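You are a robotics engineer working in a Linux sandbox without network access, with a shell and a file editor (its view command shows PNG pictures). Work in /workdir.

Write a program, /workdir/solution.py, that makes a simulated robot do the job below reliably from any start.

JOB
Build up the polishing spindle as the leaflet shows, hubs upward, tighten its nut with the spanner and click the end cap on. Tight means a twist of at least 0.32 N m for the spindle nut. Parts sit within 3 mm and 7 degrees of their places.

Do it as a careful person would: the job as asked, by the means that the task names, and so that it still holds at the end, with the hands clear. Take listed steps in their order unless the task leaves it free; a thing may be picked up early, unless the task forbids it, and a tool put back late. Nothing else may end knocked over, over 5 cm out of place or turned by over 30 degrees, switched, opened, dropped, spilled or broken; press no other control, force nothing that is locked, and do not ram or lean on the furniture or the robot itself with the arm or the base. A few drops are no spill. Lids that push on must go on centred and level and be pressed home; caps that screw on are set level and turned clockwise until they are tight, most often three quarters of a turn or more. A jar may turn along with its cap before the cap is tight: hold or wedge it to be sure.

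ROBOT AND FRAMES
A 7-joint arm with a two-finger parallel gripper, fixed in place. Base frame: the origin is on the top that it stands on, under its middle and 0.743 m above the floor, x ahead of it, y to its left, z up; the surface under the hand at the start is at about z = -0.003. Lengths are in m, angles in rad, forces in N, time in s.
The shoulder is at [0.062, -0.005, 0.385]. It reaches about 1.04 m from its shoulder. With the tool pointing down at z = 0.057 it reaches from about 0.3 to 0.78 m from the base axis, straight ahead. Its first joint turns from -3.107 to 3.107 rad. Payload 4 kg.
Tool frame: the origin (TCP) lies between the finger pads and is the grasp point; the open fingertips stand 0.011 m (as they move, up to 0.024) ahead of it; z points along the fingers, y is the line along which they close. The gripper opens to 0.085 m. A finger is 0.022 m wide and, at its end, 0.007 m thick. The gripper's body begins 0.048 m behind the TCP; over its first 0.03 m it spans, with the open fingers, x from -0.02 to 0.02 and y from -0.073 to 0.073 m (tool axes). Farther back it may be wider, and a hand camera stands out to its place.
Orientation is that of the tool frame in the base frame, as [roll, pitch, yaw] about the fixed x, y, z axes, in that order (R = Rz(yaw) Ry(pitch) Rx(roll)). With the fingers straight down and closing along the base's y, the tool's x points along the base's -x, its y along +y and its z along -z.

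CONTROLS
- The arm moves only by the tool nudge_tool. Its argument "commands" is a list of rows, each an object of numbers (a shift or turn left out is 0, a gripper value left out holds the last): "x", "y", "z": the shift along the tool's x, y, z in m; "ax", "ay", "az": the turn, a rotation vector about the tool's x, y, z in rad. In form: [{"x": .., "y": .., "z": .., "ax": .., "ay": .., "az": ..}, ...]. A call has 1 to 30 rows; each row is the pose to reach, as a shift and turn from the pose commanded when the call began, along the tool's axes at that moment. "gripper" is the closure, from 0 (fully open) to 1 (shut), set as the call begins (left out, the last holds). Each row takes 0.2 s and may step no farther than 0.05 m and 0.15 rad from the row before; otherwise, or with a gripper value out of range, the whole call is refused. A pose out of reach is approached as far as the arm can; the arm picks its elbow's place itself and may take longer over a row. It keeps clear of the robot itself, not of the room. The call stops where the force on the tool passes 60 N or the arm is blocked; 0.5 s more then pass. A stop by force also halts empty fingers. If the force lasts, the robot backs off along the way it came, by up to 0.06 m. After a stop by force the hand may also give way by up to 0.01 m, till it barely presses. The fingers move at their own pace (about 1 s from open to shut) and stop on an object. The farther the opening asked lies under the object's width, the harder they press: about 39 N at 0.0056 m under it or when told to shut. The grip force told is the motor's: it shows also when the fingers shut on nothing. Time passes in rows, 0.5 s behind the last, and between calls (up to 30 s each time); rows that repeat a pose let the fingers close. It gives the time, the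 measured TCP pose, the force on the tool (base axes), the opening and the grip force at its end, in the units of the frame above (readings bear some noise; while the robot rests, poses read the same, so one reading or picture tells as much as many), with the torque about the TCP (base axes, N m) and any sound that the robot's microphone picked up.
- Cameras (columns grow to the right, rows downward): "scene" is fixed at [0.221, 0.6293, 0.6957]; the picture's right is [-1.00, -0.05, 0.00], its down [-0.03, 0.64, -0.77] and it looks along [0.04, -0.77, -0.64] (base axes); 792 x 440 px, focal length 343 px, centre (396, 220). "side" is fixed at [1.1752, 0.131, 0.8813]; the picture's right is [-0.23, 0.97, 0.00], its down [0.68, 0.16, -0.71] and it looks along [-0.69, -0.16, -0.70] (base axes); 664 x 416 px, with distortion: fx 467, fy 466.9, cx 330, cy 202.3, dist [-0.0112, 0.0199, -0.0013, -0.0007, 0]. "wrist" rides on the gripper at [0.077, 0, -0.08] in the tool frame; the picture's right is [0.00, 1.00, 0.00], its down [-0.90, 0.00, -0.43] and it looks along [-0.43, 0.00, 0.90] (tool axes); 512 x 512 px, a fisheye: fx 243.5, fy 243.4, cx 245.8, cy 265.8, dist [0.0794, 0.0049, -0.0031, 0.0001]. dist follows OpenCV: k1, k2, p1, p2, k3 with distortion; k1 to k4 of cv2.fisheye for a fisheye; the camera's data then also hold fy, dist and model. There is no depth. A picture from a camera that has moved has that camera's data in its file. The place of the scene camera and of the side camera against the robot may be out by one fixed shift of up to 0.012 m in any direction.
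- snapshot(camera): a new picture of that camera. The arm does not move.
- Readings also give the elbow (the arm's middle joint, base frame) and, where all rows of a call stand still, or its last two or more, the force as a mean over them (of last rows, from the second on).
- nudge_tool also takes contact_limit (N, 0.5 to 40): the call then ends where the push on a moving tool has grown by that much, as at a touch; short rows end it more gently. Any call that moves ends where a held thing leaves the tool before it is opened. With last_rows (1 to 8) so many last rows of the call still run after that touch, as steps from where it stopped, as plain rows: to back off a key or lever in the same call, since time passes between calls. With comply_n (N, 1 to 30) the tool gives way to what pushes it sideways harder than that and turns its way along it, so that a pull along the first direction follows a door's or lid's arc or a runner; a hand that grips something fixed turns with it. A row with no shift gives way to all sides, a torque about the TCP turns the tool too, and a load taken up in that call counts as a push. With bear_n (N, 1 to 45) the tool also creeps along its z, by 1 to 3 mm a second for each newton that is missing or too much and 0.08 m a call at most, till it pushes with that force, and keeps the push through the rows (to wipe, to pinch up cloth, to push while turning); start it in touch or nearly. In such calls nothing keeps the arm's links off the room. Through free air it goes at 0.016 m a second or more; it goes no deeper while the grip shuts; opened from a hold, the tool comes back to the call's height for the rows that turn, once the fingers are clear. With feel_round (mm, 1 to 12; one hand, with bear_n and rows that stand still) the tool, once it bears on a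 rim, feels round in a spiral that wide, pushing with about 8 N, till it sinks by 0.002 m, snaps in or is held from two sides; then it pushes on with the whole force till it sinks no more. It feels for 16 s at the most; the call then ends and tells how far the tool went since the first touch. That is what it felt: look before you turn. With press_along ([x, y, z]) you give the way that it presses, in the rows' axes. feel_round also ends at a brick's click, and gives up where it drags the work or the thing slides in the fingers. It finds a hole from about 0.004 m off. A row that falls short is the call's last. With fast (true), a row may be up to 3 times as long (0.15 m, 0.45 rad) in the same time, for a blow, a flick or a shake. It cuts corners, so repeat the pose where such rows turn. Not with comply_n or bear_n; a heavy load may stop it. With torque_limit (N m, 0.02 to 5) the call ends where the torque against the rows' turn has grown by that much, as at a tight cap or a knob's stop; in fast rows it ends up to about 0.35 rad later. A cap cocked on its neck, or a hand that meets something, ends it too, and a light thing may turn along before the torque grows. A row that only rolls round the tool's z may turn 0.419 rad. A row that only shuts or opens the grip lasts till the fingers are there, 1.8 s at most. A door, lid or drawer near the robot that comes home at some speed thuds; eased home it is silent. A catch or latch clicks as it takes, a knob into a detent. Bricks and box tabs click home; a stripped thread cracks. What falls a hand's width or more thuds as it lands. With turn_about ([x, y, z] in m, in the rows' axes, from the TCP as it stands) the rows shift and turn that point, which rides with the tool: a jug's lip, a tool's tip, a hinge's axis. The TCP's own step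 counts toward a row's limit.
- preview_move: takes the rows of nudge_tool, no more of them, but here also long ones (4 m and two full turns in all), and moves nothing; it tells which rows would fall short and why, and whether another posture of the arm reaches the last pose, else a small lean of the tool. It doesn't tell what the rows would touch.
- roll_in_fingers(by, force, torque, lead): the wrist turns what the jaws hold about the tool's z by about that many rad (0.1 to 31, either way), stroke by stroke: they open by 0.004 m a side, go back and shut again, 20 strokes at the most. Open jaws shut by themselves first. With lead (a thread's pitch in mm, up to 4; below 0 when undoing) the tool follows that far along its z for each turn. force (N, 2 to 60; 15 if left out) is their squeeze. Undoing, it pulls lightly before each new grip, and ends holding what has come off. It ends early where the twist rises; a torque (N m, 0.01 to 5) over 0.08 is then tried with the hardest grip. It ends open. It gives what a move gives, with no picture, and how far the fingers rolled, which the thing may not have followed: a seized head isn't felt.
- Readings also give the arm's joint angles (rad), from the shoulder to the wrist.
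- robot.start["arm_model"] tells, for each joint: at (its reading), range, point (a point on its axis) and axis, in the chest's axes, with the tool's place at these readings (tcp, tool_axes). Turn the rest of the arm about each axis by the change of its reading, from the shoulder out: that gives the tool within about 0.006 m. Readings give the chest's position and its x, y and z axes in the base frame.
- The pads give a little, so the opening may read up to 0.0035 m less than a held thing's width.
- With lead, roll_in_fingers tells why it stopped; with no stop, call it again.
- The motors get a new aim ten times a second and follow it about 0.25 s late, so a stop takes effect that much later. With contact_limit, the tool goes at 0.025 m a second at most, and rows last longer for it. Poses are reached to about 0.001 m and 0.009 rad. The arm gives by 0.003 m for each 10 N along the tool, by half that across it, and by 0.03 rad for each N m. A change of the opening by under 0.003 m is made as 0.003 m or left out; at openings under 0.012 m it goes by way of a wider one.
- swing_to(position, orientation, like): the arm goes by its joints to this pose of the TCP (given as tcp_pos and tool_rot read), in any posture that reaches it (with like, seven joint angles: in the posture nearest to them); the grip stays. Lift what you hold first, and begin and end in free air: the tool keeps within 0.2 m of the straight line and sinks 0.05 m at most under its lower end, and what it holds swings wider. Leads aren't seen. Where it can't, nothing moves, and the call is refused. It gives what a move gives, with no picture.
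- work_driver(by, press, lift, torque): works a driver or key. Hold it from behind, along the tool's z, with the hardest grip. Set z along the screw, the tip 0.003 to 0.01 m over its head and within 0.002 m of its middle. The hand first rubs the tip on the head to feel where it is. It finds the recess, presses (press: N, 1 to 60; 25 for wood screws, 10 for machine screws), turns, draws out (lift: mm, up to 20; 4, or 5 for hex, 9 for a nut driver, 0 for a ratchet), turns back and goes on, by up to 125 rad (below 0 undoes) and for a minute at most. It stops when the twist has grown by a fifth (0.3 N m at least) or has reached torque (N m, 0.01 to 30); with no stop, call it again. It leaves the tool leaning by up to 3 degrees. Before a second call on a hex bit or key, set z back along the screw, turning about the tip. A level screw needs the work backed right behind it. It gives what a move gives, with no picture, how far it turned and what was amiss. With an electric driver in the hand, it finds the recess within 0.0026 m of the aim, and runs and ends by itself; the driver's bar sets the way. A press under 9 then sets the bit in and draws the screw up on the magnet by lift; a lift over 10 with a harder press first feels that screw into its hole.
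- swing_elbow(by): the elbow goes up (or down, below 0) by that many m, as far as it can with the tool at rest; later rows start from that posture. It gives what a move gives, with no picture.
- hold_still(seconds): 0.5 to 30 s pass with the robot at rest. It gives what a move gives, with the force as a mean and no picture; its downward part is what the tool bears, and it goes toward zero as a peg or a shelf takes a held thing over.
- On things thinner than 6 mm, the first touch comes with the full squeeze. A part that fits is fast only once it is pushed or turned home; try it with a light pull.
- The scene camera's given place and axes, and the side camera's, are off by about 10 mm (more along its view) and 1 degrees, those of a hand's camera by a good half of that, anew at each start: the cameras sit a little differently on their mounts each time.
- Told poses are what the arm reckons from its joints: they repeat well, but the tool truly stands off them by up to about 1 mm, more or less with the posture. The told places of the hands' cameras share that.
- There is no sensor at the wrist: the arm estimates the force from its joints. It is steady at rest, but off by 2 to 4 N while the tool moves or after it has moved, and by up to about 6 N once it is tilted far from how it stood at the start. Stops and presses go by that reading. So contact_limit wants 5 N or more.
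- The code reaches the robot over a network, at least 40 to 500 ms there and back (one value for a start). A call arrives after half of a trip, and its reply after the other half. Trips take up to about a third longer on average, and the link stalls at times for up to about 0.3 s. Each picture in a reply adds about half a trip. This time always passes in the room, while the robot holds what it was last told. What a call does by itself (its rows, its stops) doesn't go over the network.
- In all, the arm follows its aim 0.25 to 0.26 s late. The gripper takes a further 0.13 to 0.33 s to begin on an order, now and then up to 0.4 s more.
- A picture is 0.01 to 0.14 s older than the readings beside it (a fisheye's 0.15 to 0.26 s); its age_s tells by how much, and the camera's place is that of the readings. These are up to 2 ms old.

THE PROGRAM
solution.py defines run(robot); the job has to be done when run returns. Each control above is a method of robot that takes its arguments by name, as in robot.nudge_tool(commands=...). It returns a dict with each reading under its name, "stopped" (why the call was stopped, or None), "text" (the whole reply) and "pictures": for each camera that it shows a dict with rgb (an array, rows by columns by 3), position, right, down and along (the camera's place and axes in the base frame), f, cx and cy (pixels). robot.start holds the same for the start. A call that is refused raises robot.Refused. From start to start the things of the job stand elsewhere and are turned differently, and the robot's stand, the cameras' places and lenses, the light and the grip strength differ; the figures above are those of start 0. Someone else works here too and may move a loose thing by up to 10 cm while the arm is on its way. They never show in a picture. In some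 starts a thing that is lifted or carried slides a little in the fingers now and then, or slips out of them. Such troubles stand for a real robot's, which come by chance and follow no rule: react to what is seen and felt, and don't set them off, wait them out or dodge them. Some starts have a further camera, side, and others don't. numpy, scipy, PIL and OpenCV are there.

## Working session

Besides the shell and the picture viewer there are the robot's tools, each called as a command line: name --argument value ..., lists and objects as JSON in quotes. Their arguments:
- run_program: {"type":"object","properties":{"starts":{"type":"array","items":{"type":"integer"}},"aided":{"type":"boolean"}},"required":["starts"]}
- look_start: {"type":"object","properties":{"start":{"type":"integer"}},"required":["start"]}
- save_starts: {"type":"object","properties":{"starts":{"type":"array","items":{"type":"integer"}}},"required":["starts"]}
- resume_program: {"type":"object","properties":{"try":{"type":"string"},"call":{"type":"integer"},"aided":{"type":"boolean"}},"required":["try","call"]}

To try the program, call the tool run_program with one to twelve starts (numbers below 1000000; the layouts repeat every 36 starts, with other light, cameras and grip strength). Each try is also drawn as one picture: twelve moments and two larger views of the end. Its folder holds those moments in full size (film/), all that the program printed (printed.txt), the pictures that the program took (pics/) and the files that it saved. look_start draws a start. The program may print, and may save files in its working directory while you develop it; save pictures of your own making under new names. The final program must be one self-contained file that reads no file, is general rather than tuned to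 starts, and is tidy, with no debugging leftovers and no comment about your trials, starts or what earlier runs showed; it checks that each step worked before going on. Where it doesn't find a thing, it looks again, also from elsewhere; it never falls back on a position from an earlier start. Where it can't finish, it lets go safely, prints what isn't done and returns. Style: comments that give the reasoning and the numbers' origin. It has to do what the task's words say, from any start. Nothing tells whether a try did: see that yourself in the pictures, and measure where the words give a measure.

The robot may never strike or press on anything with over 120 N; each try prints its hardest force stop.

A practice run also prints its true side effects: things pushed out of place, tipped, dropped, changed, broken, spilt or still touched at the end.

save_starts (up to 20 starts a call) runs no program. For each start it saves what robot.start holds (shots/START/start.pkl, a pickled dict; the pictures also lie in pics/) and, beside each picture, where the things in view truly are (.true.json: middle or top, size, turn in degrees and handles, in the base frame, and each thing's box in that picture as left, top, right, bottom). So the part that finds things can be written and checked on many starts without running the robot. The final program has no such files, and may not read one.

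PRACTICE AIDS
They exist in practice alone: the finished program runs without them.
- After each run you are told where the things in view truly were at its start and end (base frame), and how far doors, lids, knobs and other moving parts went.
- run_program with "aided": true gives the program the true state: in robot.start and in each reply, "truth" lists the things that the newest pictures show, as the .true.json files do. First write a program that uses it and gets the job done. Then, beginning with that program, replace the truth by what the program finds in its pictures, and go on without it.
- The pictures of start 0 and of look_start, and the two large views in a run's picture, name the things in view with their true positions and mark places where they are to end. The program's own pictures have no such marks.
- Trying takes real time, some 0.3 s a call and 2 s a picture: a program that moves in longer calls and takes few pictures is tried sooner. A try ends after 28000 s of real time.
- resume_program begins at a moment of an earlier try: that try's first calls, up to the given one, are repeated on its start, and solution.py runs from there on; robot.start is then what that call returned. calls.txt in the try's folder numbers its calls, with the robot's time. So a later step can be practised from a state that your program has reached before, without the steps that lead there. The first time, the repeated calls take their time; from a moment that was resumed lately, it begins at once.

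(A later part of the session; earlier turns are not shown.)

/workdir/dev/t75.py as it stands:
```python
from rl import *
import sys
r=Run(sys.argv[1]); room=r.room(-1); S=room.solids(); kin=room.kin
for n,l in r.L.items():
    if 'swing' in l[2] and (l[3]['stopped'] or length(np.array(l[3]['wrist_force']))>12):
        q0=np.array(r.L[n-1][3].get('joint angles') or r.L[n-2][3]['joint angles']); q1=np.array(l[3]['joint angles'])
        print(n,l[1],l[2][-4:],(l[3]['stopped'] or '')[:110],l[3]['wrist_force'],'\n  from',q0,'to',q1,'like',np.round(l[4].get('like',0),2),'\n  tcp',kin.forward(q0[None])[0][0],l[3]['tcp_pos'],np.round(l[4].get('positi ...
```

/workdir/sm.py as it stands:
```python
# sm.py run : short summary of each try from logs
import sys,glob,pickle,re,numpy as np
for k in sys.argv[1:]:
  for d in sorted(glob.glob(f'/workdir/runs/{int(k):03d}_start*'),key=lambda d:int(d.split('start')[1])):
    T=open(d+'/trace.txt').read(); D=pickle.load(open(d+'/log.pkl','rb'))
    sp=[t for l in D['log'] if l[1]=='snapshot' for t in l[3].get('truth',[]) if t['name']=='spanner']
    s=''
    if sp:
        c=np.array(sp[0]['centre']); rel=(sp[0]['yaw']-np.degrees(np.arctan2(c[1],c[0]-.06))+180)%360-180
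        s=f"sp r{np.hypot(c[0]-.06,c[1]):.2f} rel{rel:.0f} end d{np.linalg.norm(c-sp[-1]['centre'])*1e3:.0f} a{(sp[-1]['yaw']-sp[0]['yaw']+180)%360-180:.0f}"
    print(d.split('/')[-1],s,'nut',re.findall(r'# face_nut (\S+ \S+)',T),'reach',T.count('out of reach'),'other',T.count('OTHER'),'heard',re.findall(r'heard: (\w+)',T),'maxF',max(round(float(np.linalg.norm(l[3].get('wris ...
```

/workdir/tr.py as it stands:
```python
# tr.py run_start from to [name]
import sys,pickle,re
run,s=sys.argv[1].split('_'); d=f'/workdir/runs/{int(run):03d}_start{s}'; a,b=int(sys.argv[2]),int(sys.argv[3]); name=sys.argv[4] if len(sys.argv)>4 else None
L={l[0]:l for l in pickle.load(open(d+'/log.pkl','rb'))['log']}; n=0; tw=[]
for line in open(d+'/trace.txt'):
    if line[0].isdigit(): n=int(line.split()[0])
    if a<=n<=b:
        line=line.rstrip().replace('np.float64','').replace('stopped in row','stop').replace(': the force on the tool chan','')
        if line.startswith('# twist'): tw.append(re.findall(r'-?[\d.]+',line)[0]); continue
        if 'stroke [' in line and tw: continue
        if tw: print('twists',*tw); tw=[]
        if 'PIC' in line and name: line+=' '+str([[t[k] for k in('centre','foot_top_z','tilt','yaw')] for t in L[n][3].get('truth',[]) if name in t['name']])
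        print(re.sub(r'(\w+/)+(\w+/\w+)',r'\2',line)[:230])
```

```bash
cd /workdir; ls; cd dev; python t75.py 47_160; cd ..; python sm.py 47 | head -80
```

```text
__pycache__
dev
mk.sh
mont.py
pics
pm.py
runs
shots
sm.py
solution.py
src
start0
tab.py
tmp
tr.py
28 swing_to ['look', 'travel', 'swing', 'swing_toward'] the force on the tool passed its limit at 67 N (the readings are from after the stop); the commanded pose is n [0.6, 0.5, 4.3] 
  from [ 0.562  0.279 -0.044  2.386 -1.716 -0.848  0.606] to [-0.45   0.606  0.038  2.423  0.555 -0.89   0.059] like [-0.68  0.74  0.12  2.43  0.85 -1.03  0.27] 
  tcp [ 0.4561 -0.0037  0.3102] [0.5611, -0.1219, 0.2451] [ 0.512 -0.173  0.204] gap [ 0.0693 -0.011 ]
29 swing_to ['look', 'travel', 'swing', 'swing_toward'] the force on the tool passed its limit at 70 N (the readings are from after the stop); the commanded pose is n [0.4, -24.4, 1.0] 
  from [-0.45   0.606  0.038  2.423  0.555 -0.89   0.059] to [-0.494  0.553 -0.037  2.32   0.581 -0.625  0.126] like [-0.54  0.67 -0.05  1.91  0.29  0.05  0.82] 
  tcp [ 0.5613 -0.121   0.2448] [0.5686, -0.1383, 0.2402] [ 0.573 -0.275  0.18 ] gap [-0.011 -0.009]
187 swing_to ['approach', 'travel', 'swing', 'swing_toward'] the force on the tool passed its limit at 81 N (the readings are from after the stop); the commanded pose is n [1.0, -0.5, 3.3] 
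  from [-0.78   0.471  0.124  2.428  1.47  -1.129 -0.272] to [-0.396  0.731 -0.162  2.492  0.295 -1.244 -0.876] like [ 0.64  0.94 -0.12  2.43 -0.92 -1.31 -0.54] 
  tcp [ 0.4803 -0.0805  0.3175] [0.5933, -0.0469, 0.2779] [0.525 0.116 0.189] gap [ 0.0591 -0.0079]
047_start114 sp r0.35 rel169 end d4 a0 nut ['22.1 23.0', '59.8 59.0', '22.8 24.0', '2.5 1.0'] reach 0 other 0 heard ['snap'] maxF 23
047_start125 sp r0.20 rel-36 end d7 a0 nut ['55.8 23.0', '25.9 23.0', '4.7 4.0'] reach 1 other 1 heard ['snap'] maxF 15
047_start147 sp r0.90 rel79 end d159 a1 nut ['32.3 32.0'] reach 0 other 0 heard ['snap'] maxF 16
047_start157 sp r0.20 rel-150 end d1 a1 nut ['59.0 1.0'] reach 0 other 0 heard ['snap'] maxF 33
047_start159 sp r0.27 rel176 end d1 a0 nut ['22.3 23.0'] reach 0 other 0 heard ['snap'] maxF 21
047_start160 sp r0.20 rel155 end d1 a-1 nut ['22.6 23.0'] reach 0 other 1 heard ['snap'] maxF 24
047_start162 sp r0.35 rel178 end d2 a0 nut ['35.3 34.0'] reach 0 other 1 heard ['snap'] maxF 21
047_start165 sp r0.29 rel-141 end d1 a0 nut ['43.8 42.0'] reach 0 other 1 heard ['thud', 'snap'] maxF 16
047_start168 sp r0.29 rel180 end d1 a0 nut ['53.0 54.0'] reach 0 other 0 heard ['snap'] maxF 18
047_start169 sp r0.33 rel158 end d1 a1 nut ['32.6 30.0', '7.9 9.0'] reach 0 other 1 heard ['snap'] maxF 19
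047_start171 sp r0.24 rel-163 end d0 a0 nut ['22.5 23.0'] reach 0 other 0 heard ['snap'] maxF 19
047_start172 sp r0.21 rel-177 end d2 a1 nut ['34.1 33.0'] reach 0 other 1 heard ['snap'] maxF 25
```

```bash
cd /workdir; wc src/*; cat src/00_head* src/05_things* src/10_kin* src/12_hand*
```

```text
    76    243   2016 src/00_head.py
    60    555   3667 src/05_things.py
    69    497   3751 src/10_kin.py
   135    706   6097 src/12_hand.py
   180   1132   8628 src/20_view.py
   242   1704  13285 src/25_find.py
   283   1868  15219 src/40_room.py
   219   1286  11199 src/50_eyes.py
   323   2039  16343 src/60_parts.py
   342   2245  17889 src/70_spanner.py
    81    298   3403 src/80_job.py
  2010  12573 101497 total
"""Build up the polishing spindle, tighten its nut with the spanner, click the cap on."""
from collections import namedtuple

import cv2
import numpy as np
from scipy import ndimage
from scipy.optimize import least_squares
from scipy.sparse.csgraph import dijkstra
from scipy.spatial.transform import Rotation

UP = np.array([0.0, 0.0, 1.0])
OPEN = 0.0855      # the jaws' opening at a closure of 0


class Trouble(Exception):
    """A step did not work out."""


class Slipped(Trouble):
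    """What the hand held has left it."""


# ---------------------------------------------------------------- geometry

def turn(vector):
    """Rotation matrix (or a stack of them) of a rotation vector."""
    return Rotation.from_rotvec(vector).as_matrix()


def turned(matrices, vectors):
    """Each vector turned by its own matrix."""
    return np.einsum("nij,nj->ni", matrices, vectors)


def turn_vector(matrix):
    return Rotation.from_matrix(matrix).as_rotvec()


def about(axis, angle):
    """Rotation about coordinate axis 0, 1 or 2; angle may be an array."""
    return turn(np.multiply.outer(angle, np.eye(3)[axis]))


def level(angle):
    """Level unit vector(s) with this bearing."""
    angle = np.asarray(angle, float)
    return np.stack([np.cos(angle), np.sin(angle), 0 * angle], -1)


def bearing(vector):
    return np.arctan2(vector[..., 1], vector[..., 0])


def length(vector):
    return np.linalg.norm(vector, axis=-1)


def apart(a, b):
    """Distance as seen from above."""
    return length(np.asarray(a)[..., :2] - np.asarray(b)[..., :2])


def wrap(angle, period=2 * np.pi):
    return (angle + period / 2) % period - period / 2


def at_height(point, z):
    return np.array([point[0], point[1], z])


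def hand_axes(heading, lean):
    """Tool axes with level jaws. The camera is on the side of the heading; with lean > 0 the
    fingers point that way too, which brings the camera on top."""
    return about(2, heading) @ about(1, -np.asarray(lean, float)) @ np.diag([1.0, -1.0, -1.0])


# ---------------------------------------------------------------- the things
# Sizes and colours of the kit, as measured in calibrated pictures of the wrist camera.

# radius, height: the top face, whose side is where the part is gripped (a wheel's hub).
# rim, rim_height: the widest portion. tint: the top's colour against the bench, see View.
Kind = namedtuple("Kind", "name radius height rim rim_height tint")
COLLAR = Kind("shaft collar", 0.019, 0.012, 0.019, 0.012, (-0.9, -0.16, -0.23))
FLANGE = Kind("flange", 0.026, 0.009, 0.026, 0.009, (0.58, -0.15, -0.2))
SPACER = Kind("spacer", 0.012, 0.018, 0.012, 0.018, (0.2, 0.05, 0.85))
WASHER = Kind("thrust washer", 0.015, 0.008, 0.015, 0.008, (0.0, 0.1, 0.78))
FELT = Kind("felt wheel", 0.02, 0.028, 0.048, 0.016, (0.43, 0.07, 0.13))
BRUSH = Kind("brush wheel", 0.02, 0.028, 0.05, 0.016, (-0.09, 0.83, -0.14))
MOP = Kind("mop wheel", 0.02, 0.028, 0.05, 0.016, (-0.04, -0.49, -0.7))
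NUT = Kind("spindle nut", 0.0095, 0.010, 0.011, 0.010, (0.3, -0.13, -0.17))
CAP = Kind("end cap", 0.011, 0.019, 0.011, 0.019, (0.0, 0.68, 0.38))
KINDS = [COLLAR, FLANGE, SPACER, WASHER, FELT, BRUSH, MOP, NUT, CAP]
WHEELS = [FELT, BRUSH, MOP]
BORE = 0.0064
# Rings (radius, height over the middle) that span the parts which are tall enough to topple.
PROFILES = {SPACER: [(0.012, -0.009), (0.012, 0.009)],
            CAP: [(0.011, -0.0095), (0.011, 0.005), (0.007, 0.0095)]}
SURE = 0.45        # sightings that score less may be look-alikes

# Steps 2 to 14 of the leaflet; 15 is the nut and 16 the cap.
STACK = [COLLAR, FLANGE, FELT, FLANGE, SPACER, FLANGE, BRUSH, FLANGE, SPACER,
         FLANGE, MOP, FLANGE, WASHER]

# The spindle, with heights over the bench.
PLATE_HALF, PLATE_TOP, PLATE_TINT = 0.055, 0.010, (-0.05, -0.25, -0.19)
BOLT_CIRCLE, BOLT_RADIUS, BOLT_TOP = 0.0594, 0.0052, 0.014
SEAT_RADIUS, SEAT = 0.014, 0.030
THREAD_TOP, NUT_TOP, CAP_FOOT, TIP = 0.233, 0.234, 0.2395, 0.248
PITCH = 0.00175    # the coarse pitch of M12, whose nut is 19 mm across the flats

# The spanner, about the middle of its handle, with x toward the ring and z up.
Spanner = namedtuple("Spanner", "middle way score")      # as it lies; way is the bearing of its ring
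ON_REST, ON_BENCH = 0.0145, 0.0055                # the height of that middle over the bench
BAR, BAR_WIDTH, BAR_END = 0.045, 0.012, 0.03      # the rest's two crossbars lie at x = +-BAR
RING, RING_TOP, RING_RADIUS, RING_WALL = 0.1025, 0.0055, 0.012, 0.0027
HANDLE = ([-0.055, 0, 0.06, 0.075], [0.0104, 0.009, 0.008, 0.0084])     # x, and half the width
BALANCE = -0.008                   # x of its centre of weight
SLOT, SLOT_ANGLE = np.array([-0.1012, -0.004, 0]), np.radians(16)      # a nut's place in the open end
SLOT_HALF, JAW_HALF = 0.0099, 0.0042                                    # half the slot's width and depth
SLOT_PLAY = 0.04                                                        # how far it turns freely on a nut, each way
JAW_TIP = np.array([0.012, -SLOT_HALF, 0])                              # the right jaw's, from that place

# The leaflet is a board that leans back from its lower edge.
BOARD_HALF, BOARD_TOP, BOARD_LEAN = 0.21, 0.265, 0.55


class Part:
    """A loose part. place is the middle of its underside, score how sure the sighting is,
    and grain the size of a pixel in it. toppled counts the quarter turns by which it has fallen
    over; angle is then the bearing of its top, and for a nut that of a flat."""

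    def __init__(self, kind, place, angle, score, grain, toppled=0):
        self.kind, self.place, self.angle = kind, np.array(place, float), angle
        self.score, self.grain, self.toppled = score, grain, toppled


# ---------------------------------------------------------------- the arm

class Kinematics:
    """The arm as robot.start describes it. All methods take stacks of postures or poses."""

    def __init__(self, start):
        model = start["arm_model"]
        chest, axes = np.array(start["chest position"]), np.array(start["chest axes"])
        self.at, self.range = np.array(model["at"]), np.array(model["range"])
        # The arm is not to turn round to its stand's pole, nor lean back toward it.
        self.range[0], self.range[1, 0] = (-2.4, 2.4), -0.45
        self.points = np.array(model["point"]) @ axes + chest
        self.axes = np.array(model["axis"]) @ axes
        self.axes /= length(self.axes)[:, None]
        self.tcp = np.array(model["tcp"]) @ axes + chest
        self.tool = turn(turn_vector((np.array(model["tool_axes"]) @ axes).T))
        self.shoulder = at_height(self.points[0], self.points[1, 2])
        self.upper = length(self.points[3] - self.points[1])
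        self.fore = length(self.points[5] - self.points[3])
        self.hand = length(self.tcp - self.points[5])

    def forward(self, q):
        """TCP, tool axes, and a point and an axis for each joint."""
        R, shift = np.tile(np.eye(3), (len(q), 1, 1)), np.zeros((len(q), 3))
        points, axes = [], []
        for point, axis, change in zip(self.points, self.axes, (q - self.at).T):
            points.append(R @ point + shift)
            axes.append(R @ axis)
            R = R @ turn(np.outer(change, axis))
            shift = points[-1] - R @ point
        return R @ self.tcp + shift, R @ self.tool, np.stack(points, 1), np.stack(axes, 1)

    def follow(self, q, p, R):
        """The postures nearest to q that reach the poses, and which of them are usable."""
        q = q.copy()
        for _ in range(10):
            tcp, tool, points, axes = self.forward(q)
            error = np.hstack([p - tcp, 0.3 * turn_vector(R @ tool.transpose(0, 2, 1))])
            if np.abs(error).max() < 1e-4:
                break
            Jt = np.dstack([np.cross(axes, tcp[:, None] - points), 0.3 * axes])
            damped = Jt.transpose(0, 2, 1) @ Jt + 1e-4 * np.eye(6)
            step = (Jt @ np.linalg.solve(damped, error[..., None]))[..., 0]
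            q += step / np.maximum(1, np.abs(step).max(1) / 0.4)[:, None]
        # The margin to the joint ends leaves room for corrections made on the spot.
        inside = (q > self.range[:, 0] + 0.07) & (q < self.range[:, 1] - 0.07)
        return q, (length(error) < 1e-3) & inside.all(1)

    def postures(self, p, R, wrist, swivel):
        """Elbow-up postures for the poses. wrist (+1 or -1) is the sign of the wrist's bend, and
        swivel the upper arm's twist, which brings the elbow out to one side."""
        reach = p - self.hand * R[:, :, 2] - self.shoulder
        a, b = self.upper, self.fore
        q = np.zeros((len(p), 7))
        q[:, 2] = swivel
        q[:, 3] = np.arccos(np.clip((length(reach) ** 2 - a * a - b * b) / (2 * a * b), -1, 0.999))
        bend = about(2, -swivel) @ about(1, q[:, 3])
        bent = a * UP + b * bend @ UP
        q[:, 1] = (np.arccos(np.clip(reach[:, 2] / np.hypot(bent[:, 0], bent[:, 2]), -1, 1))
                   - np.arctan2(bent[:, 0], bent[:, 2]))
        q[:, 0] = wrap(bearing(reach) - bearing(turned(about(1, q[:, 1]), bent)))
        forearm = about(2, q[:, 0]) @ about(1, q[:, 1]) @ bend
        rest = forearm.transpose(0, 2, 1) @ R @ np.diag([-1.0, -1.0, 1.0])
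        q[:, 4] = -np.arctan2(wrist * rest[:, 1, 2], wrist * rest[:, 0, 2])
        q[:, 5] = wrist * np.arccos(np.clip(rest[:, 2, 2], -1, 1))
        q[:, 6] = -np.arctan2(wrist * rest[:, 2, 1], -wrist * rest[:, 2, 0])
        return self.follow(q, p, R)


def fingertip(opening):
    """How far the fingertips stand ahead of the TCP (found by touching a flat top)."""
    return np.interp(opening, [0, 0.017, 0.034, 0.051, 0.060, 0.0685, 0.0853],
                     [0.0238, 0.0242, 0.0233, 0.0210, 0.0191, 0.0168, 0.0108])


def box_of_balls(x, y, z, radius):
    """Balls (x, y, z, radius) that fill a box with these spans."""
    def ticks(low, high):
        if high - low <= 2 * radius:
            return [(low + high) / 2]
        return np.linspace(low + radius, high - radius, int(np.ceil((high - low) / (2 * radius))))
    return np.array([(a, b, c, radius) for a in ticks(*x) for b in ticks(*y) for c in ticks(*z)])


def hand_balls(opening):
    """The hand's outline in tool axes."""
    y, tip = opening / 2, fingertip(opening)
    finger = np.vstack([
        box_of_balls((-0.011, 0.011), (y, y + 0.008), (tip - 0.03, tip), 0.004),
        box_of_balls((-0.008, 0.008), (y + 0.004, y + 0.014), (tip - 0.04, tip - 0.006), 0.005),
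        box_of_balls((-0.018, 0.018), (y, y + 0.03), (tip - 0.06, tip - 0.038), 0.011),
        box_of_balls((-0.02, 0.02), (0, 0.063 + y / 4), (-0.09, -0.04), 0.013)])
    return np.vstack([
        finger, finger * [1, -1, 1, 1],
        box_of_balls((-0.056, -0.032), (-0.02, 0.02), (-0.113, -0.075), 0.007),   # rear box
        box_of_balls((0.035, 0.078), (-0.047, 0.047), (-0.162, -0.133), 0.015),   # wrist module
        [(0.083, 0, -0.092, 0.018), (0.055, 0, -0.105, 0.013)],                   # camera, bracket
        [(0, 0, z, 0.043) for z in np.arange(-0.125, -0.3, -0.03)]])


class Arm:
    """The robot's controls, with poses in the base frame."""

    def __init__(self, robot):
        self.robot = robot
        self.kin = Kinematics(robot.start)
        self.reply = robot.start
        self.snapped = False       # whether a catch has been heard to take
        self.bumps = 0             # how many swings something has stopped
        self.aim, self.aim_axes = self.place, self.axes

    @property
    def place(self):
        return np.array(self.reply["tcp_pos"])

    @property
    def axes(self):
        return Rotation.from_euler("xyz", self.reply["tool_rot"]).as_matrix()

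    @property
    def joints(self):
        return np.array(self.reply["joint angles"])

    @property
    def opening(self):
        return self.reply["opening"]

    @property
    def force(self):
        return np.array(self.reply.get("mean force", self.reply["wrist_force"]))

    def call(self, control, **arguments):
        """A control after which the tool's aim is simply where it stands."""
        self.reply = getattr(self.robot, control)(**arguments)
        self.aim, self.aim_axes = self.place, self.axes
        self.snapped |= "heard: snap" in self.reply["text"]
        if "left the tool" in (self.reply["stopped"] or ""):
            raise Slipped("it slipped out of the fingers")
        return self.reply

    def through(self, poses, **options):
        """Run one row for each pose; tells whether it got to the end."""
        for first in range(0, len(poses), 30):
            batch = poses[first:first + 30]
            rows = [dict(zip(("x", "y", "z", "ax", "ay", "az"),
                             np.r_[(p - self.aim) @ self.aim_axes, turn_vector(self.aim_axes.T @ R)].tolist()))
                    for p, R in batch]
            reply = self.call("nudge_tool", commands=rows, **options)
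            if reply["stopped"] or "out of reach" in reply["text"]:
                return False
            if "comply_n" not in options and "bear_n" not in options:
                self.aim, self.aim_axes = batch[-1]
        return True

    def line(self, place, axes=None, step=0.02, rest=0, **options):
        """Go straight to a pose, and stand there for rest rows."""
        way = np.asarray(place, float) - self.aim
        swing = turn_vector(self.aim_axes.T @ (self.aim_axes if axes is None else axes))
        count = int(max(length(way) / step, length(swing) / 0.1)) + 1
        shares = np.minimum(np.arange(1, count + 1 + rest) / count, 1)
        return self.through([(self.aim + s * way, self.aim_axes @ turn(s * swing)) for s in shares], **options)

    def shift(self, way, **options):
        return self.line(self.aim + way, **options)

    def jaws(self, opening):
        self.line(self.aim, gripper=float(np.clip(1 - opening / OPEN, 0, 1)))

    def rest(self):
        self.call("hold_still", seconds=0.5)

    def swing_toward(self, q):
        """Swing as much of the straight way through joint space as swing_to takes; gives that share."""
        start = self.joints
        span = np.abs(q - start).max()
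        for share in [1] + [share for share in (0.7, 0.5, 0.35, 0.2) if share * span > 0.2]:
            way = np.linspace(start, start + share * (q - start), 9)
            tcp, tool, _, _ = self.kin.forward(way)
            # It keeps the tool near the straight line and hardly lets it sink, or takes a way of its own.
            if (length(tcp - np.linspace(tcp[0], tcp[-1], 9)).max() < 0.15
                    and tcp[:, 2].min() > min(tcp[0, 2], tcp[-1, 2]) - 0.04):
                try:
                    self.call("swing_to", position=tcp[-1].tolist(), like=way[-1].tolist(),
                              orientation=Rotation.from_matrix(tool[-1]).as_euler("xyz").tolist())
                    return share
                except self.robot.Refused:
                    continue
        # Close to the stand it refuses all swings, but takes rows.
        share = 0.4 / max(span, 0.4)
        return share * self.through(list(zip(*self.kin.forward(np.linspace(start, start + share * (q - start), 16))[:2])))

    def swing(self, q):
        if self.bumps > 3:
            raise Trouble("the arm keeps meeting things that were not seen")
        for _ in range(15):
            share = self.swing_toward(q)
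            self.bumps += bool(self.reply["stopped"])
            if self.reply["stopped"] or not share:
                break
            if share == 1:
                return
        raise Trouble("the arm did not get there")
```

```bash
cd /workdir; cat src/40_room*; cat dev/t75.py; python tr.py 47_160 24 32; python tr.py 47_160 183 190
```

```text
# ---------------------------------------------------------------- room to move

def solid(centre, half, top, angle=0.0, rounding=0.0, bottom=-1.0):
    """An upright box, or with half = (0, 0) and a rounding, a cylinder."""
    return (centre[0], centre[1], half[0], half[1], angle, rounding, bottom, top)


# The robot's own stand: plate, pedestal, pole with its head, and the column up to the shoulder.
STAND = [solid((0.02, 0.039), (0.105, 0.176), 0.113, bottom=0.07),
         solid((0.04, 0), (0, 0), 0.08, rounding=0.088),
         solid((-0.05, 0.17), (0, 0), 2.0, rounding=0.04),
         solid((-0.05, 0.17), (0.05, 0.063), 2.0, bottom=0.8)]
COLUMN = solid((0.06, 0), (0, 0), 0.44, rounding=0.06)


def gaps(balls, solids):
    """Least distance between each set of balls (sets, balls, 4) and the solids."""
    least = np.full(len(balls), 1.0)
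    x, y, z, radius = np.float32(balls).transpose(2, 0, 1)
    for cx, cy, half_x, half_y, angle, rounding, bottom, top in np.float32(solids):
        c, s = np.cos(angle), np.sin(angle)
        u = np.abs((x - cx) * c + (y - cy) * s) - half_x
        v = np.abs((y - cy) * c - (x - cx) * s) - half_y
        beside = np.hypot(np.maximum(u, 0), np.maximum(v, 0)) - rounding
        over = np.maximum(z - top, bottom - z)
        least = np.minimum(least, (np.hypot(np.maximum(beside, 0), np.maximum(over, 0)) - radius).min(1))
    return least


def placed(balls, p, R):
    """Balls given in tool axes, at each of the tool's poses."""
    centres = p[:, None] + balls[:, :3] @ R.transpose(0, 2, 1)
    return np.dstack([centres, np.broadcast_to(balls[:, 3], centres.shape[:2])])


def in_sight(spot, cameras, solids, margin=0.0):
    """From which of these places a spot is seen, with a margin (rad) round the line of sight."""
    points = np.linspace(spot, cameras, 60, axis=1)
    return gaps(np.dstack([points, margin * length(points - spot)]), solids) > 0


def cheapest_chain(costs, usable):
    """The cheapest way from node 0 to node 1. Legs are dear to test, so only those of such ways are."""
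    tested = set()
    while True:
        onward = dijkstra(costs, indices=1, return_predecessors=True)[1]
        if onward[0] < 0:
            return None
        chain = [0]
        while chain[-1] != 1:
            chain.append(onward[chain[-1]])
        for a, b in sorted(set(zip(chain, chain[1:])) - tested, key=min):
            if not usable(a, b):
                costs[a, b] = costs[b, a] = np.inf
                break
            tested.add((a, b))
        else:
            return chain


class Room:
    """What stands where, and ways for the arm between these things."""

    def __init__(self, kin):
        self.kin = kin
        self.z = -0.005            # the bench lies within a centimetre under the base's origin
        self.parts = []
        self.fallen = set()        # kinds of which one has slipped out of the fingers
        self.spindle = None        # foot of its axis
        self.plate_angle = 0.0
        self.stack = []            # kinds that are on it
        self.spanner = None        # as it lies now
        self.rest = None           # as it would lie on its rest
        self.board = None          # middle of the leaflet's lower edge and bearing of its back
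        self.walls = []            # (outward normal, offset)
        self.edges = []            # the same for the bench's four sides
        self.random = np.random.default_rng(0)
        self.setbacks = 0          # in the present step; the more there are, the more the plans vary

    @property
    def stack_top(self):
        return self.spindle[2] + SEAT + sum(kind.height for kind in self.stack)

    def on_rest(self, lying):
        return self.rest is None or (apart(lying.middle, self.rest.middle) < 0.035 and abs(wrap(lying.way - self.rest.way)) < 0.3)

    def solids(self, but=None, shaft=True, parts=True):
        def disc(place, radius, top):
            return solid(place, (0, 0), top, rounding=radius)

        found = list(STAND)
        if self.spindle is None or self.board is None:       # the tall things may be anywhere
            found.append(solid((0, 0), (2, 2), self.z + BOARD_TOP))
        for part in self.parts:
            if parts and part is not but:
                found.append(disc(part.place, part.kind.rim, part.place[2] + part.kind.rim_height))
                if part.kind in WHEELS:
                    found.append(disc(part.place, part.kind.radius, part.place[2] + part.kind.height))
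        if self.spindle is not None:
            found.append(solid(self.spindle, (PLATE_HALF - 0.008,) * 2, self.z + BOLT_TOP, self.plate_angle, 0.008))
            if shaft:
                found.append(disc(self.spindle, 0.03, self.z + SEAT))
                found.append(disc(self.spindle, 0.006, self.z + TIP))
                tops = self.z + SEAT + np.cumsum([kind.height for kind in self.stack])
                found += [disc(self.spindle, rim, top) for rim, top in
                          {kind.rim: top for kind, top in zip(self.stack, tops)}.items()]
        if self.spanner is not None and self.spanner is not but:
            found.append(solid(self.spanner.middle, (0.11, 0.005), self.z + 0.02, self.spanner.way, 0.016))
        if self.rest is not None and not (isinstance(but, Spanner) and apart(but.middle, self.rest.middle) < 0.06):
            found.append(solid(self.rest.middle, (BAR + BAR_WIDTH / 2, BAR_END), self.z + 0.012, self.rest.way))
        if self.board is not None:
            edge, back = self.board
            for top in np.linspace(0.045, BOARD_TOP, 6):     # steps that cover the slope
                front = (top - 0.045) * BOARD_LEAN - 0.01
                found.append(solid(edge + level(back) * (front + 0.2) / 2,
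                                   ((0.2 - front) / 2, BOARD_HALF + 0.01), self.z + top + 0.005, back))
        return found

    def clearance(self, balls, solids, floor=True):
        """Least distance of each set of balls from the solids, the walls and, if asked, the bench."""
        planes = self.walls + [(-UP, -self.z)] * floor
        return np.min([gaps(balls, solids + [COLUMN])]
                      + [(offset - balls[..., :3] @ normal - balls[..., 3]).min(1) for normal, offset in planes], 0)

    def hand_gap(self, p, R, balls, solids):
        return self.clearance(placed(balls, p, R), solids, floor=False)

    def arm_gap(self, q, solids):
        """Room round the arm's links. The joints are the forearm's thick places; the upper arm
        can only meet the stand's pole, whose solid is as wide as its foot."""
        points = self.kin.forward(q)[2]
        centres = np.hstack([np.linspace(points[:, 1], points[:, 3], 15, axis=1)[:, 5:11],
                             np.linspace(points[:, 3], points[:, 5], 9, axis=1)])
        radii = np.array([0.02] * 6 + [0.072, 0.068, 0.065, 0.056, 0.048, 0.046, 0.047, 0.053, 0.058])
        return self.clearance(np.dstack([centres, np.broadcast_to(radii, centres.shape[:2])]), solids)

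    def gap(self, q, balls, solids):
        """Room round the whole arm, with balls for the hand and what it holds."""
        p, R, _, _ = self.kin.forward(q)
        return np.minimum(self.arm_gap(q, solids), self.clearance(placed(balls, p, R), solids))

    def inside_bench(self, points):
        """How far points lie inside the bench's outline."""
        return np.min([offset - points @ normal for normal, offset in self.edges] or
                      [np.ones(points.shape[:-1])], 0)

    def bench_cells(self, step):
        """A grid over the bench."""
        corners = np.array([normal * offset + self.edges[n - 1][0] * self.edges[n - 1][1]
                            for n, (normal, offset) in enumerate(self.edges)])
        x, y = np.meshgrid(*(np.arange(low, high, step) for low, high in zip(corners.min(0)[:2], corners.max(0))))
        return np.dstack([x, y, np.full_like(x, self.z)])

    @property
    def bench_middle(self):
        return at_height(sum(normal * offset for normal, offset in self.edges) / 2, self.z)

    @property
    def sides(self):
        """The bench's edges, the two long ones first."""
        return sorted(self.edges, key=lambda edge: edge[1] - edge[0] @ self.bench_middle)

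    def fall_risk(self, places):
        """How bad it is if a thing falls from these places: worse from higher up, and worst where
        it may bounce off the bench."""
        height = places[..., 2] - self.z
        return height + np.clip((0.06 + 0.4 * height - self.inside_bench(places)) / 0.1, 0, 3)

    def leg_costs(self, postures, loaded):
        """What it costs to swing straight from each of the postures to each other one."""
        a, b = np.triu_indices(len(postures), 1)
        q = np.linspace(postures[a], postures[b], 7, axis=1)
        places = self.kin.forward(q.reshape(-1, 7))[0].reshape(-1, 7, 3)
        cost = np.abs(q[:, 0] - q[:, -1]).max(1) + 3 * length(np.diff(places, axis=1)).sum(1) + 0.5
        if self.spindle is not None:
            # With the wrist nearly stretched, swing_to may stray from the straight way by some centimetres.
            near = (length(places - self.spindle - TIP * UP) < 0.17).any(1)
            cost += 3 * (cost - 0.5) * (near & (np.abs(q[..., 5]).min(1) < 0.5))
        if loaded:
            cost *= 1 + 4 * self.fall_risk(places).mean(1)
        costs = np.full((len(postures),) * 2, np.inf)
        costs[a, b] = costs[b, a] = cost
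        return costs

    def stops(self, start, goal):
        """Postures at several heights over the way between two: the joints' own way, and the beeline."""
        kin = self.kin
        ways = [(0, 0), (0.3, 0), (0.7, 0), (1, 0), (0.25, 1), (0.5, 1), (0.75, 1)]
        shares, straight, heights = np.array([(*way, z) for way in ways for z in (0.1, 0.18, 0.31, 0.38, 0.48)]).T
        seeds = start + np.outer(shares, goal - start)
        p, R, _, _ = kin.forward(seeds)
        first, last = kin.forward(np.array([start, goal]))[0]
        p += straight[:, None] * (first + np.outer(shares, last - first) - p)
        p[:, 2] = heights
        wrist = p - kin.hand * R[:, :, 2] - kin.shoulder
        spare = np.sqrt(np.maximum((0.98 * (kin.upper + kin.fore)) ** 2 - wrist[:, 2] ** 2, 0.01))
        p -= level(bearing(wrist)) * np.maximum(length(wrist[:, :2]) - spare, 0)[:, None]
        return kin.follow(seeds, p, R)[0]

    def route(self, start, goal, balls, loaded=False):
        """Postures that lead from start to goal with room to spare."""
        kin, solids = self.kin, self.solids()
        ends = np.array([start, goal])
        end_places, end_gaps = kin.forward(ends)[0], self.gap(ends, balls, solids)

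        def free(a, b):
            rough = kin.forward(np.linspace(a, b, 8))[0]
            count = int(max(length(np.diff(rough, axis=0)).sum() / 0.015, np.abs(a - b).max() / 0.1)) + 3
            q = np.linspace(a, b, count)
            # 25 mm all round, except near an end that has less itself.
            wanted = np.minimum(0.025, (end_gaps - 0.004 - 0.15 * np.abs(end_gaps)
                                        + 0.08 * length(kin.forward(q)[0][:, None] - end_places)).min(1))
            return all((self.gap(q[part], balls, solids) > wanted[part]).all()
                       for part in (slice(2, None, 4), slice(None)))

        usual = self.stops(start, goal)
        for scatter in (0, 0.2, 0.4, 0.6):
            stops = np.clip(usual + self.random.normal(0, scatter, usual.shape),
                            kin.range[:, 0] + 0.1, kin.range[:, 1] - 0.1)
            postures = np.vstack([ends, stops[self.gap(stops, balls, solids) > 0.025]])
            chain = cheapest_chain(self.leg_costs(postures, loaded), lambda a, b: free(postures[a], postures[b]))
            if chain:
                return list(postures[chain[1:]])
        return None

    def plans(self, joints, poses, balls, solids, cost=0.0, haste=0.3):
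        """Ways to go straight through a series of poses, the best first.

        poses is a list of (places, axes), each a stack with one entry for every choice; cost is
        each choice's own, and haste what it costs to turn a joint by a radian to get there."""
        index = np.tile(np.arange(len(poses[0][0])), 6)
        q, good = map(np.concatenate, zip(*(self.kin.postures(*poses[0], wrist, swivel)
                                            for wrist in (1, -1) for swivel in (0, 0.6, -0.6))))
        index, chain = index[good], q[good][:, None]
        for p, R in poses[1:]:
            if len(index):
                q, good = self.kin.follow(chain[:, -1], p[index], R[index])
                good &= np.abs(q - chain[:, -1]).max(1) < 1.0
                index, chain = index[good], np.concatenate([chain, q[:, None]], 1)[good]
        if not len(index):
            return []
        hand = np.min([self.hand_gap(p, R, balls, solids) for p, R in poses], 0)[index]
        arm = np.min([self.arm_gap(q, solids) for q in chain.transpose(1, 0, 2)], 0)
        margin = np.minimum(chain - self.kin.range[:, 0], self.kin.range[:, 1] - chain)
        # Room counts most, then joints away from their ends and from a stretched arm or wrist.
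        total = (300 * np.maximum(0.012 - hand, 0) + 100 * np.maximum(0.03 - arm, 0)
                 + 4 * np.maximum(0.4 - margin, 0).sum(2).max(1)
                 + 3 * np.maximum(0.4 - np.abs(chain[..., [3, 5]]), 0).sum(2).max(1)
                 + 2 * np.abs(chain[:, 0, 2]) + haste * np.abs(chain[:, 0] - joints).max(1)
                 + (cost + np.zeros(len(poses[0][0])))[index])
        gap = np.minimum(hand, arm - 0.008)
        order = np.argsort(total + 0.6 * self.setbacks * self.random.random(len(total)))
        return [Plan(index[n], chain[n, 0], gap[n], total[n]) for n in order if gap[n] > 0.001]

    def in_the_open(self, view, part):
        """Whether a part can lie at this place and be seen there, with nothing tall before it."""
        top = part.place + part.kind.height * UP
        return self.inside_bench(top) > -0.02 and in_sight(top, view.place[None], self.solids(parts=False))[0]

    def free_spots(self, near, radius=0.1):
        """Places within easy reach; those near a point and bare within this radius come first."""
        cells = self.bench_cells(0.025).reshape(-1, 3)
        cells = cells[(np.abs(apart(cells, self.kin.shoulder) - 0.48) < 0.17) & (self.inside_bench(cells) > 0.08)]
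        room = gaps(np.column_stack([cells, np.zeros(len(cells))])[:, None], self.solids())
        return cells[np.argsort(apart(cells, near) - 8 * np.minimum(room, radius))]


# index tells which of the choices it is, posture is where it begins, gap the least room on it.
Plan = namedtuple("Plan", "index posture gap cost")


def travel(arm, room, plans, load=None):
    """Go to the beginning of the first plan that can be got to; load is what the hand holds."""
    balls = hand_balls(arm.opening) if load is None else np.vstack([hand_balls(arm.opening), load])
    for plan in plans[:5]:
        way = room.route(arm.joints, plan.posture, balls, load is not None)
        if way:
            for q in way:
                arm.swing(q)
            return plan
    raise Trouble("there is no clear way for the arm")


from rl import *
import sys
r=Run(sys.argv[1]); room=r.room(-1); S=room.solids(); kin=room.kin
for n,l in r.L.items():
    if 'swing' in l[2] and (l[3]['stopped'] or length(np.array(l[3]['wrist_force']))>12):
        q0=np.array(r.L[n-1][3].get('joint angles') or r.L[n-2][3]['joint angles']); q1=np.array(l[3]['joint angles'])
        print(n,l[1],l[2][-4:],(l[3]['stopped'] or '')[:110],l[3]['wrist_force'],'\n  from',q0,'to',q1,'like',np.round(l[4].get('like',0),2),'\n  tcp',kin.forward(q0[None])[0][0],l[3]['tcp_pos'],np.round(l[4].get('position',0),3),'gap',room.gap(np.array([q0,q1]),hand_balls(OPEN),S))
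24 79 swing/swing_toward [467.9 45.2 99.8] F[2 -1 2] o85.1
26 PIC look/picture
27 83 swing/swing_toward [456.1 -3.1 310.2] F[0 1 -1] o85.1
28 90 swing/swing_toward [561.1 -121.9 245.1] F[1 0 4] o85.1 the force on the tool passed its limit at 67
## One view is left out: the arm did not get there.
29 92 swing/swing_toward [568.6 -138.3 240.2] F[0 -24 1] o82.5 the force on the tool passed its limit at 70
## One view is left out: the arm did not get there.
30 97 swing/swing_toward [610.3 -120.1 309.9] F[-0 -2 2] o85.1
31 104 swing/swing_toward [570.5 40.2 99.2] F[2 -0 0] o85.1
183 415 let_go/jaws [504.9 -77.0 154.8] F[1 1 1] o52.1
184 416 back_off/shift [473.4 -113.5 191.2] F[2 -1 1] o52.1
# persist ('put on the brush wheel (step 8)', True, 184)
185 417 approach/jaws [473.6 -113.1 191.1] F[2 -0 1] o62.9
186 420 swing/swing_toward [480.1 -80.6 317.7] F[0 -0 2] o62.9
187 424 swing/swing_toward [593.3 -46.9 277.9] F[1 -0 3] o62.9 the force on the tool passed its limit at 81
## Trying to put on the flange (step 9): the arm did not get there.
188 425 approach/jaws [594.2 -47.9 280.6] F[2 -1 3] o62.9
189 431 swing/swing_toward [515.7 26.9 309.6] F[1 0 3] o62.9
190 433 swing/swing_toward [438.3 102.6 70.0] F[2 -2 2] o62.9
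```

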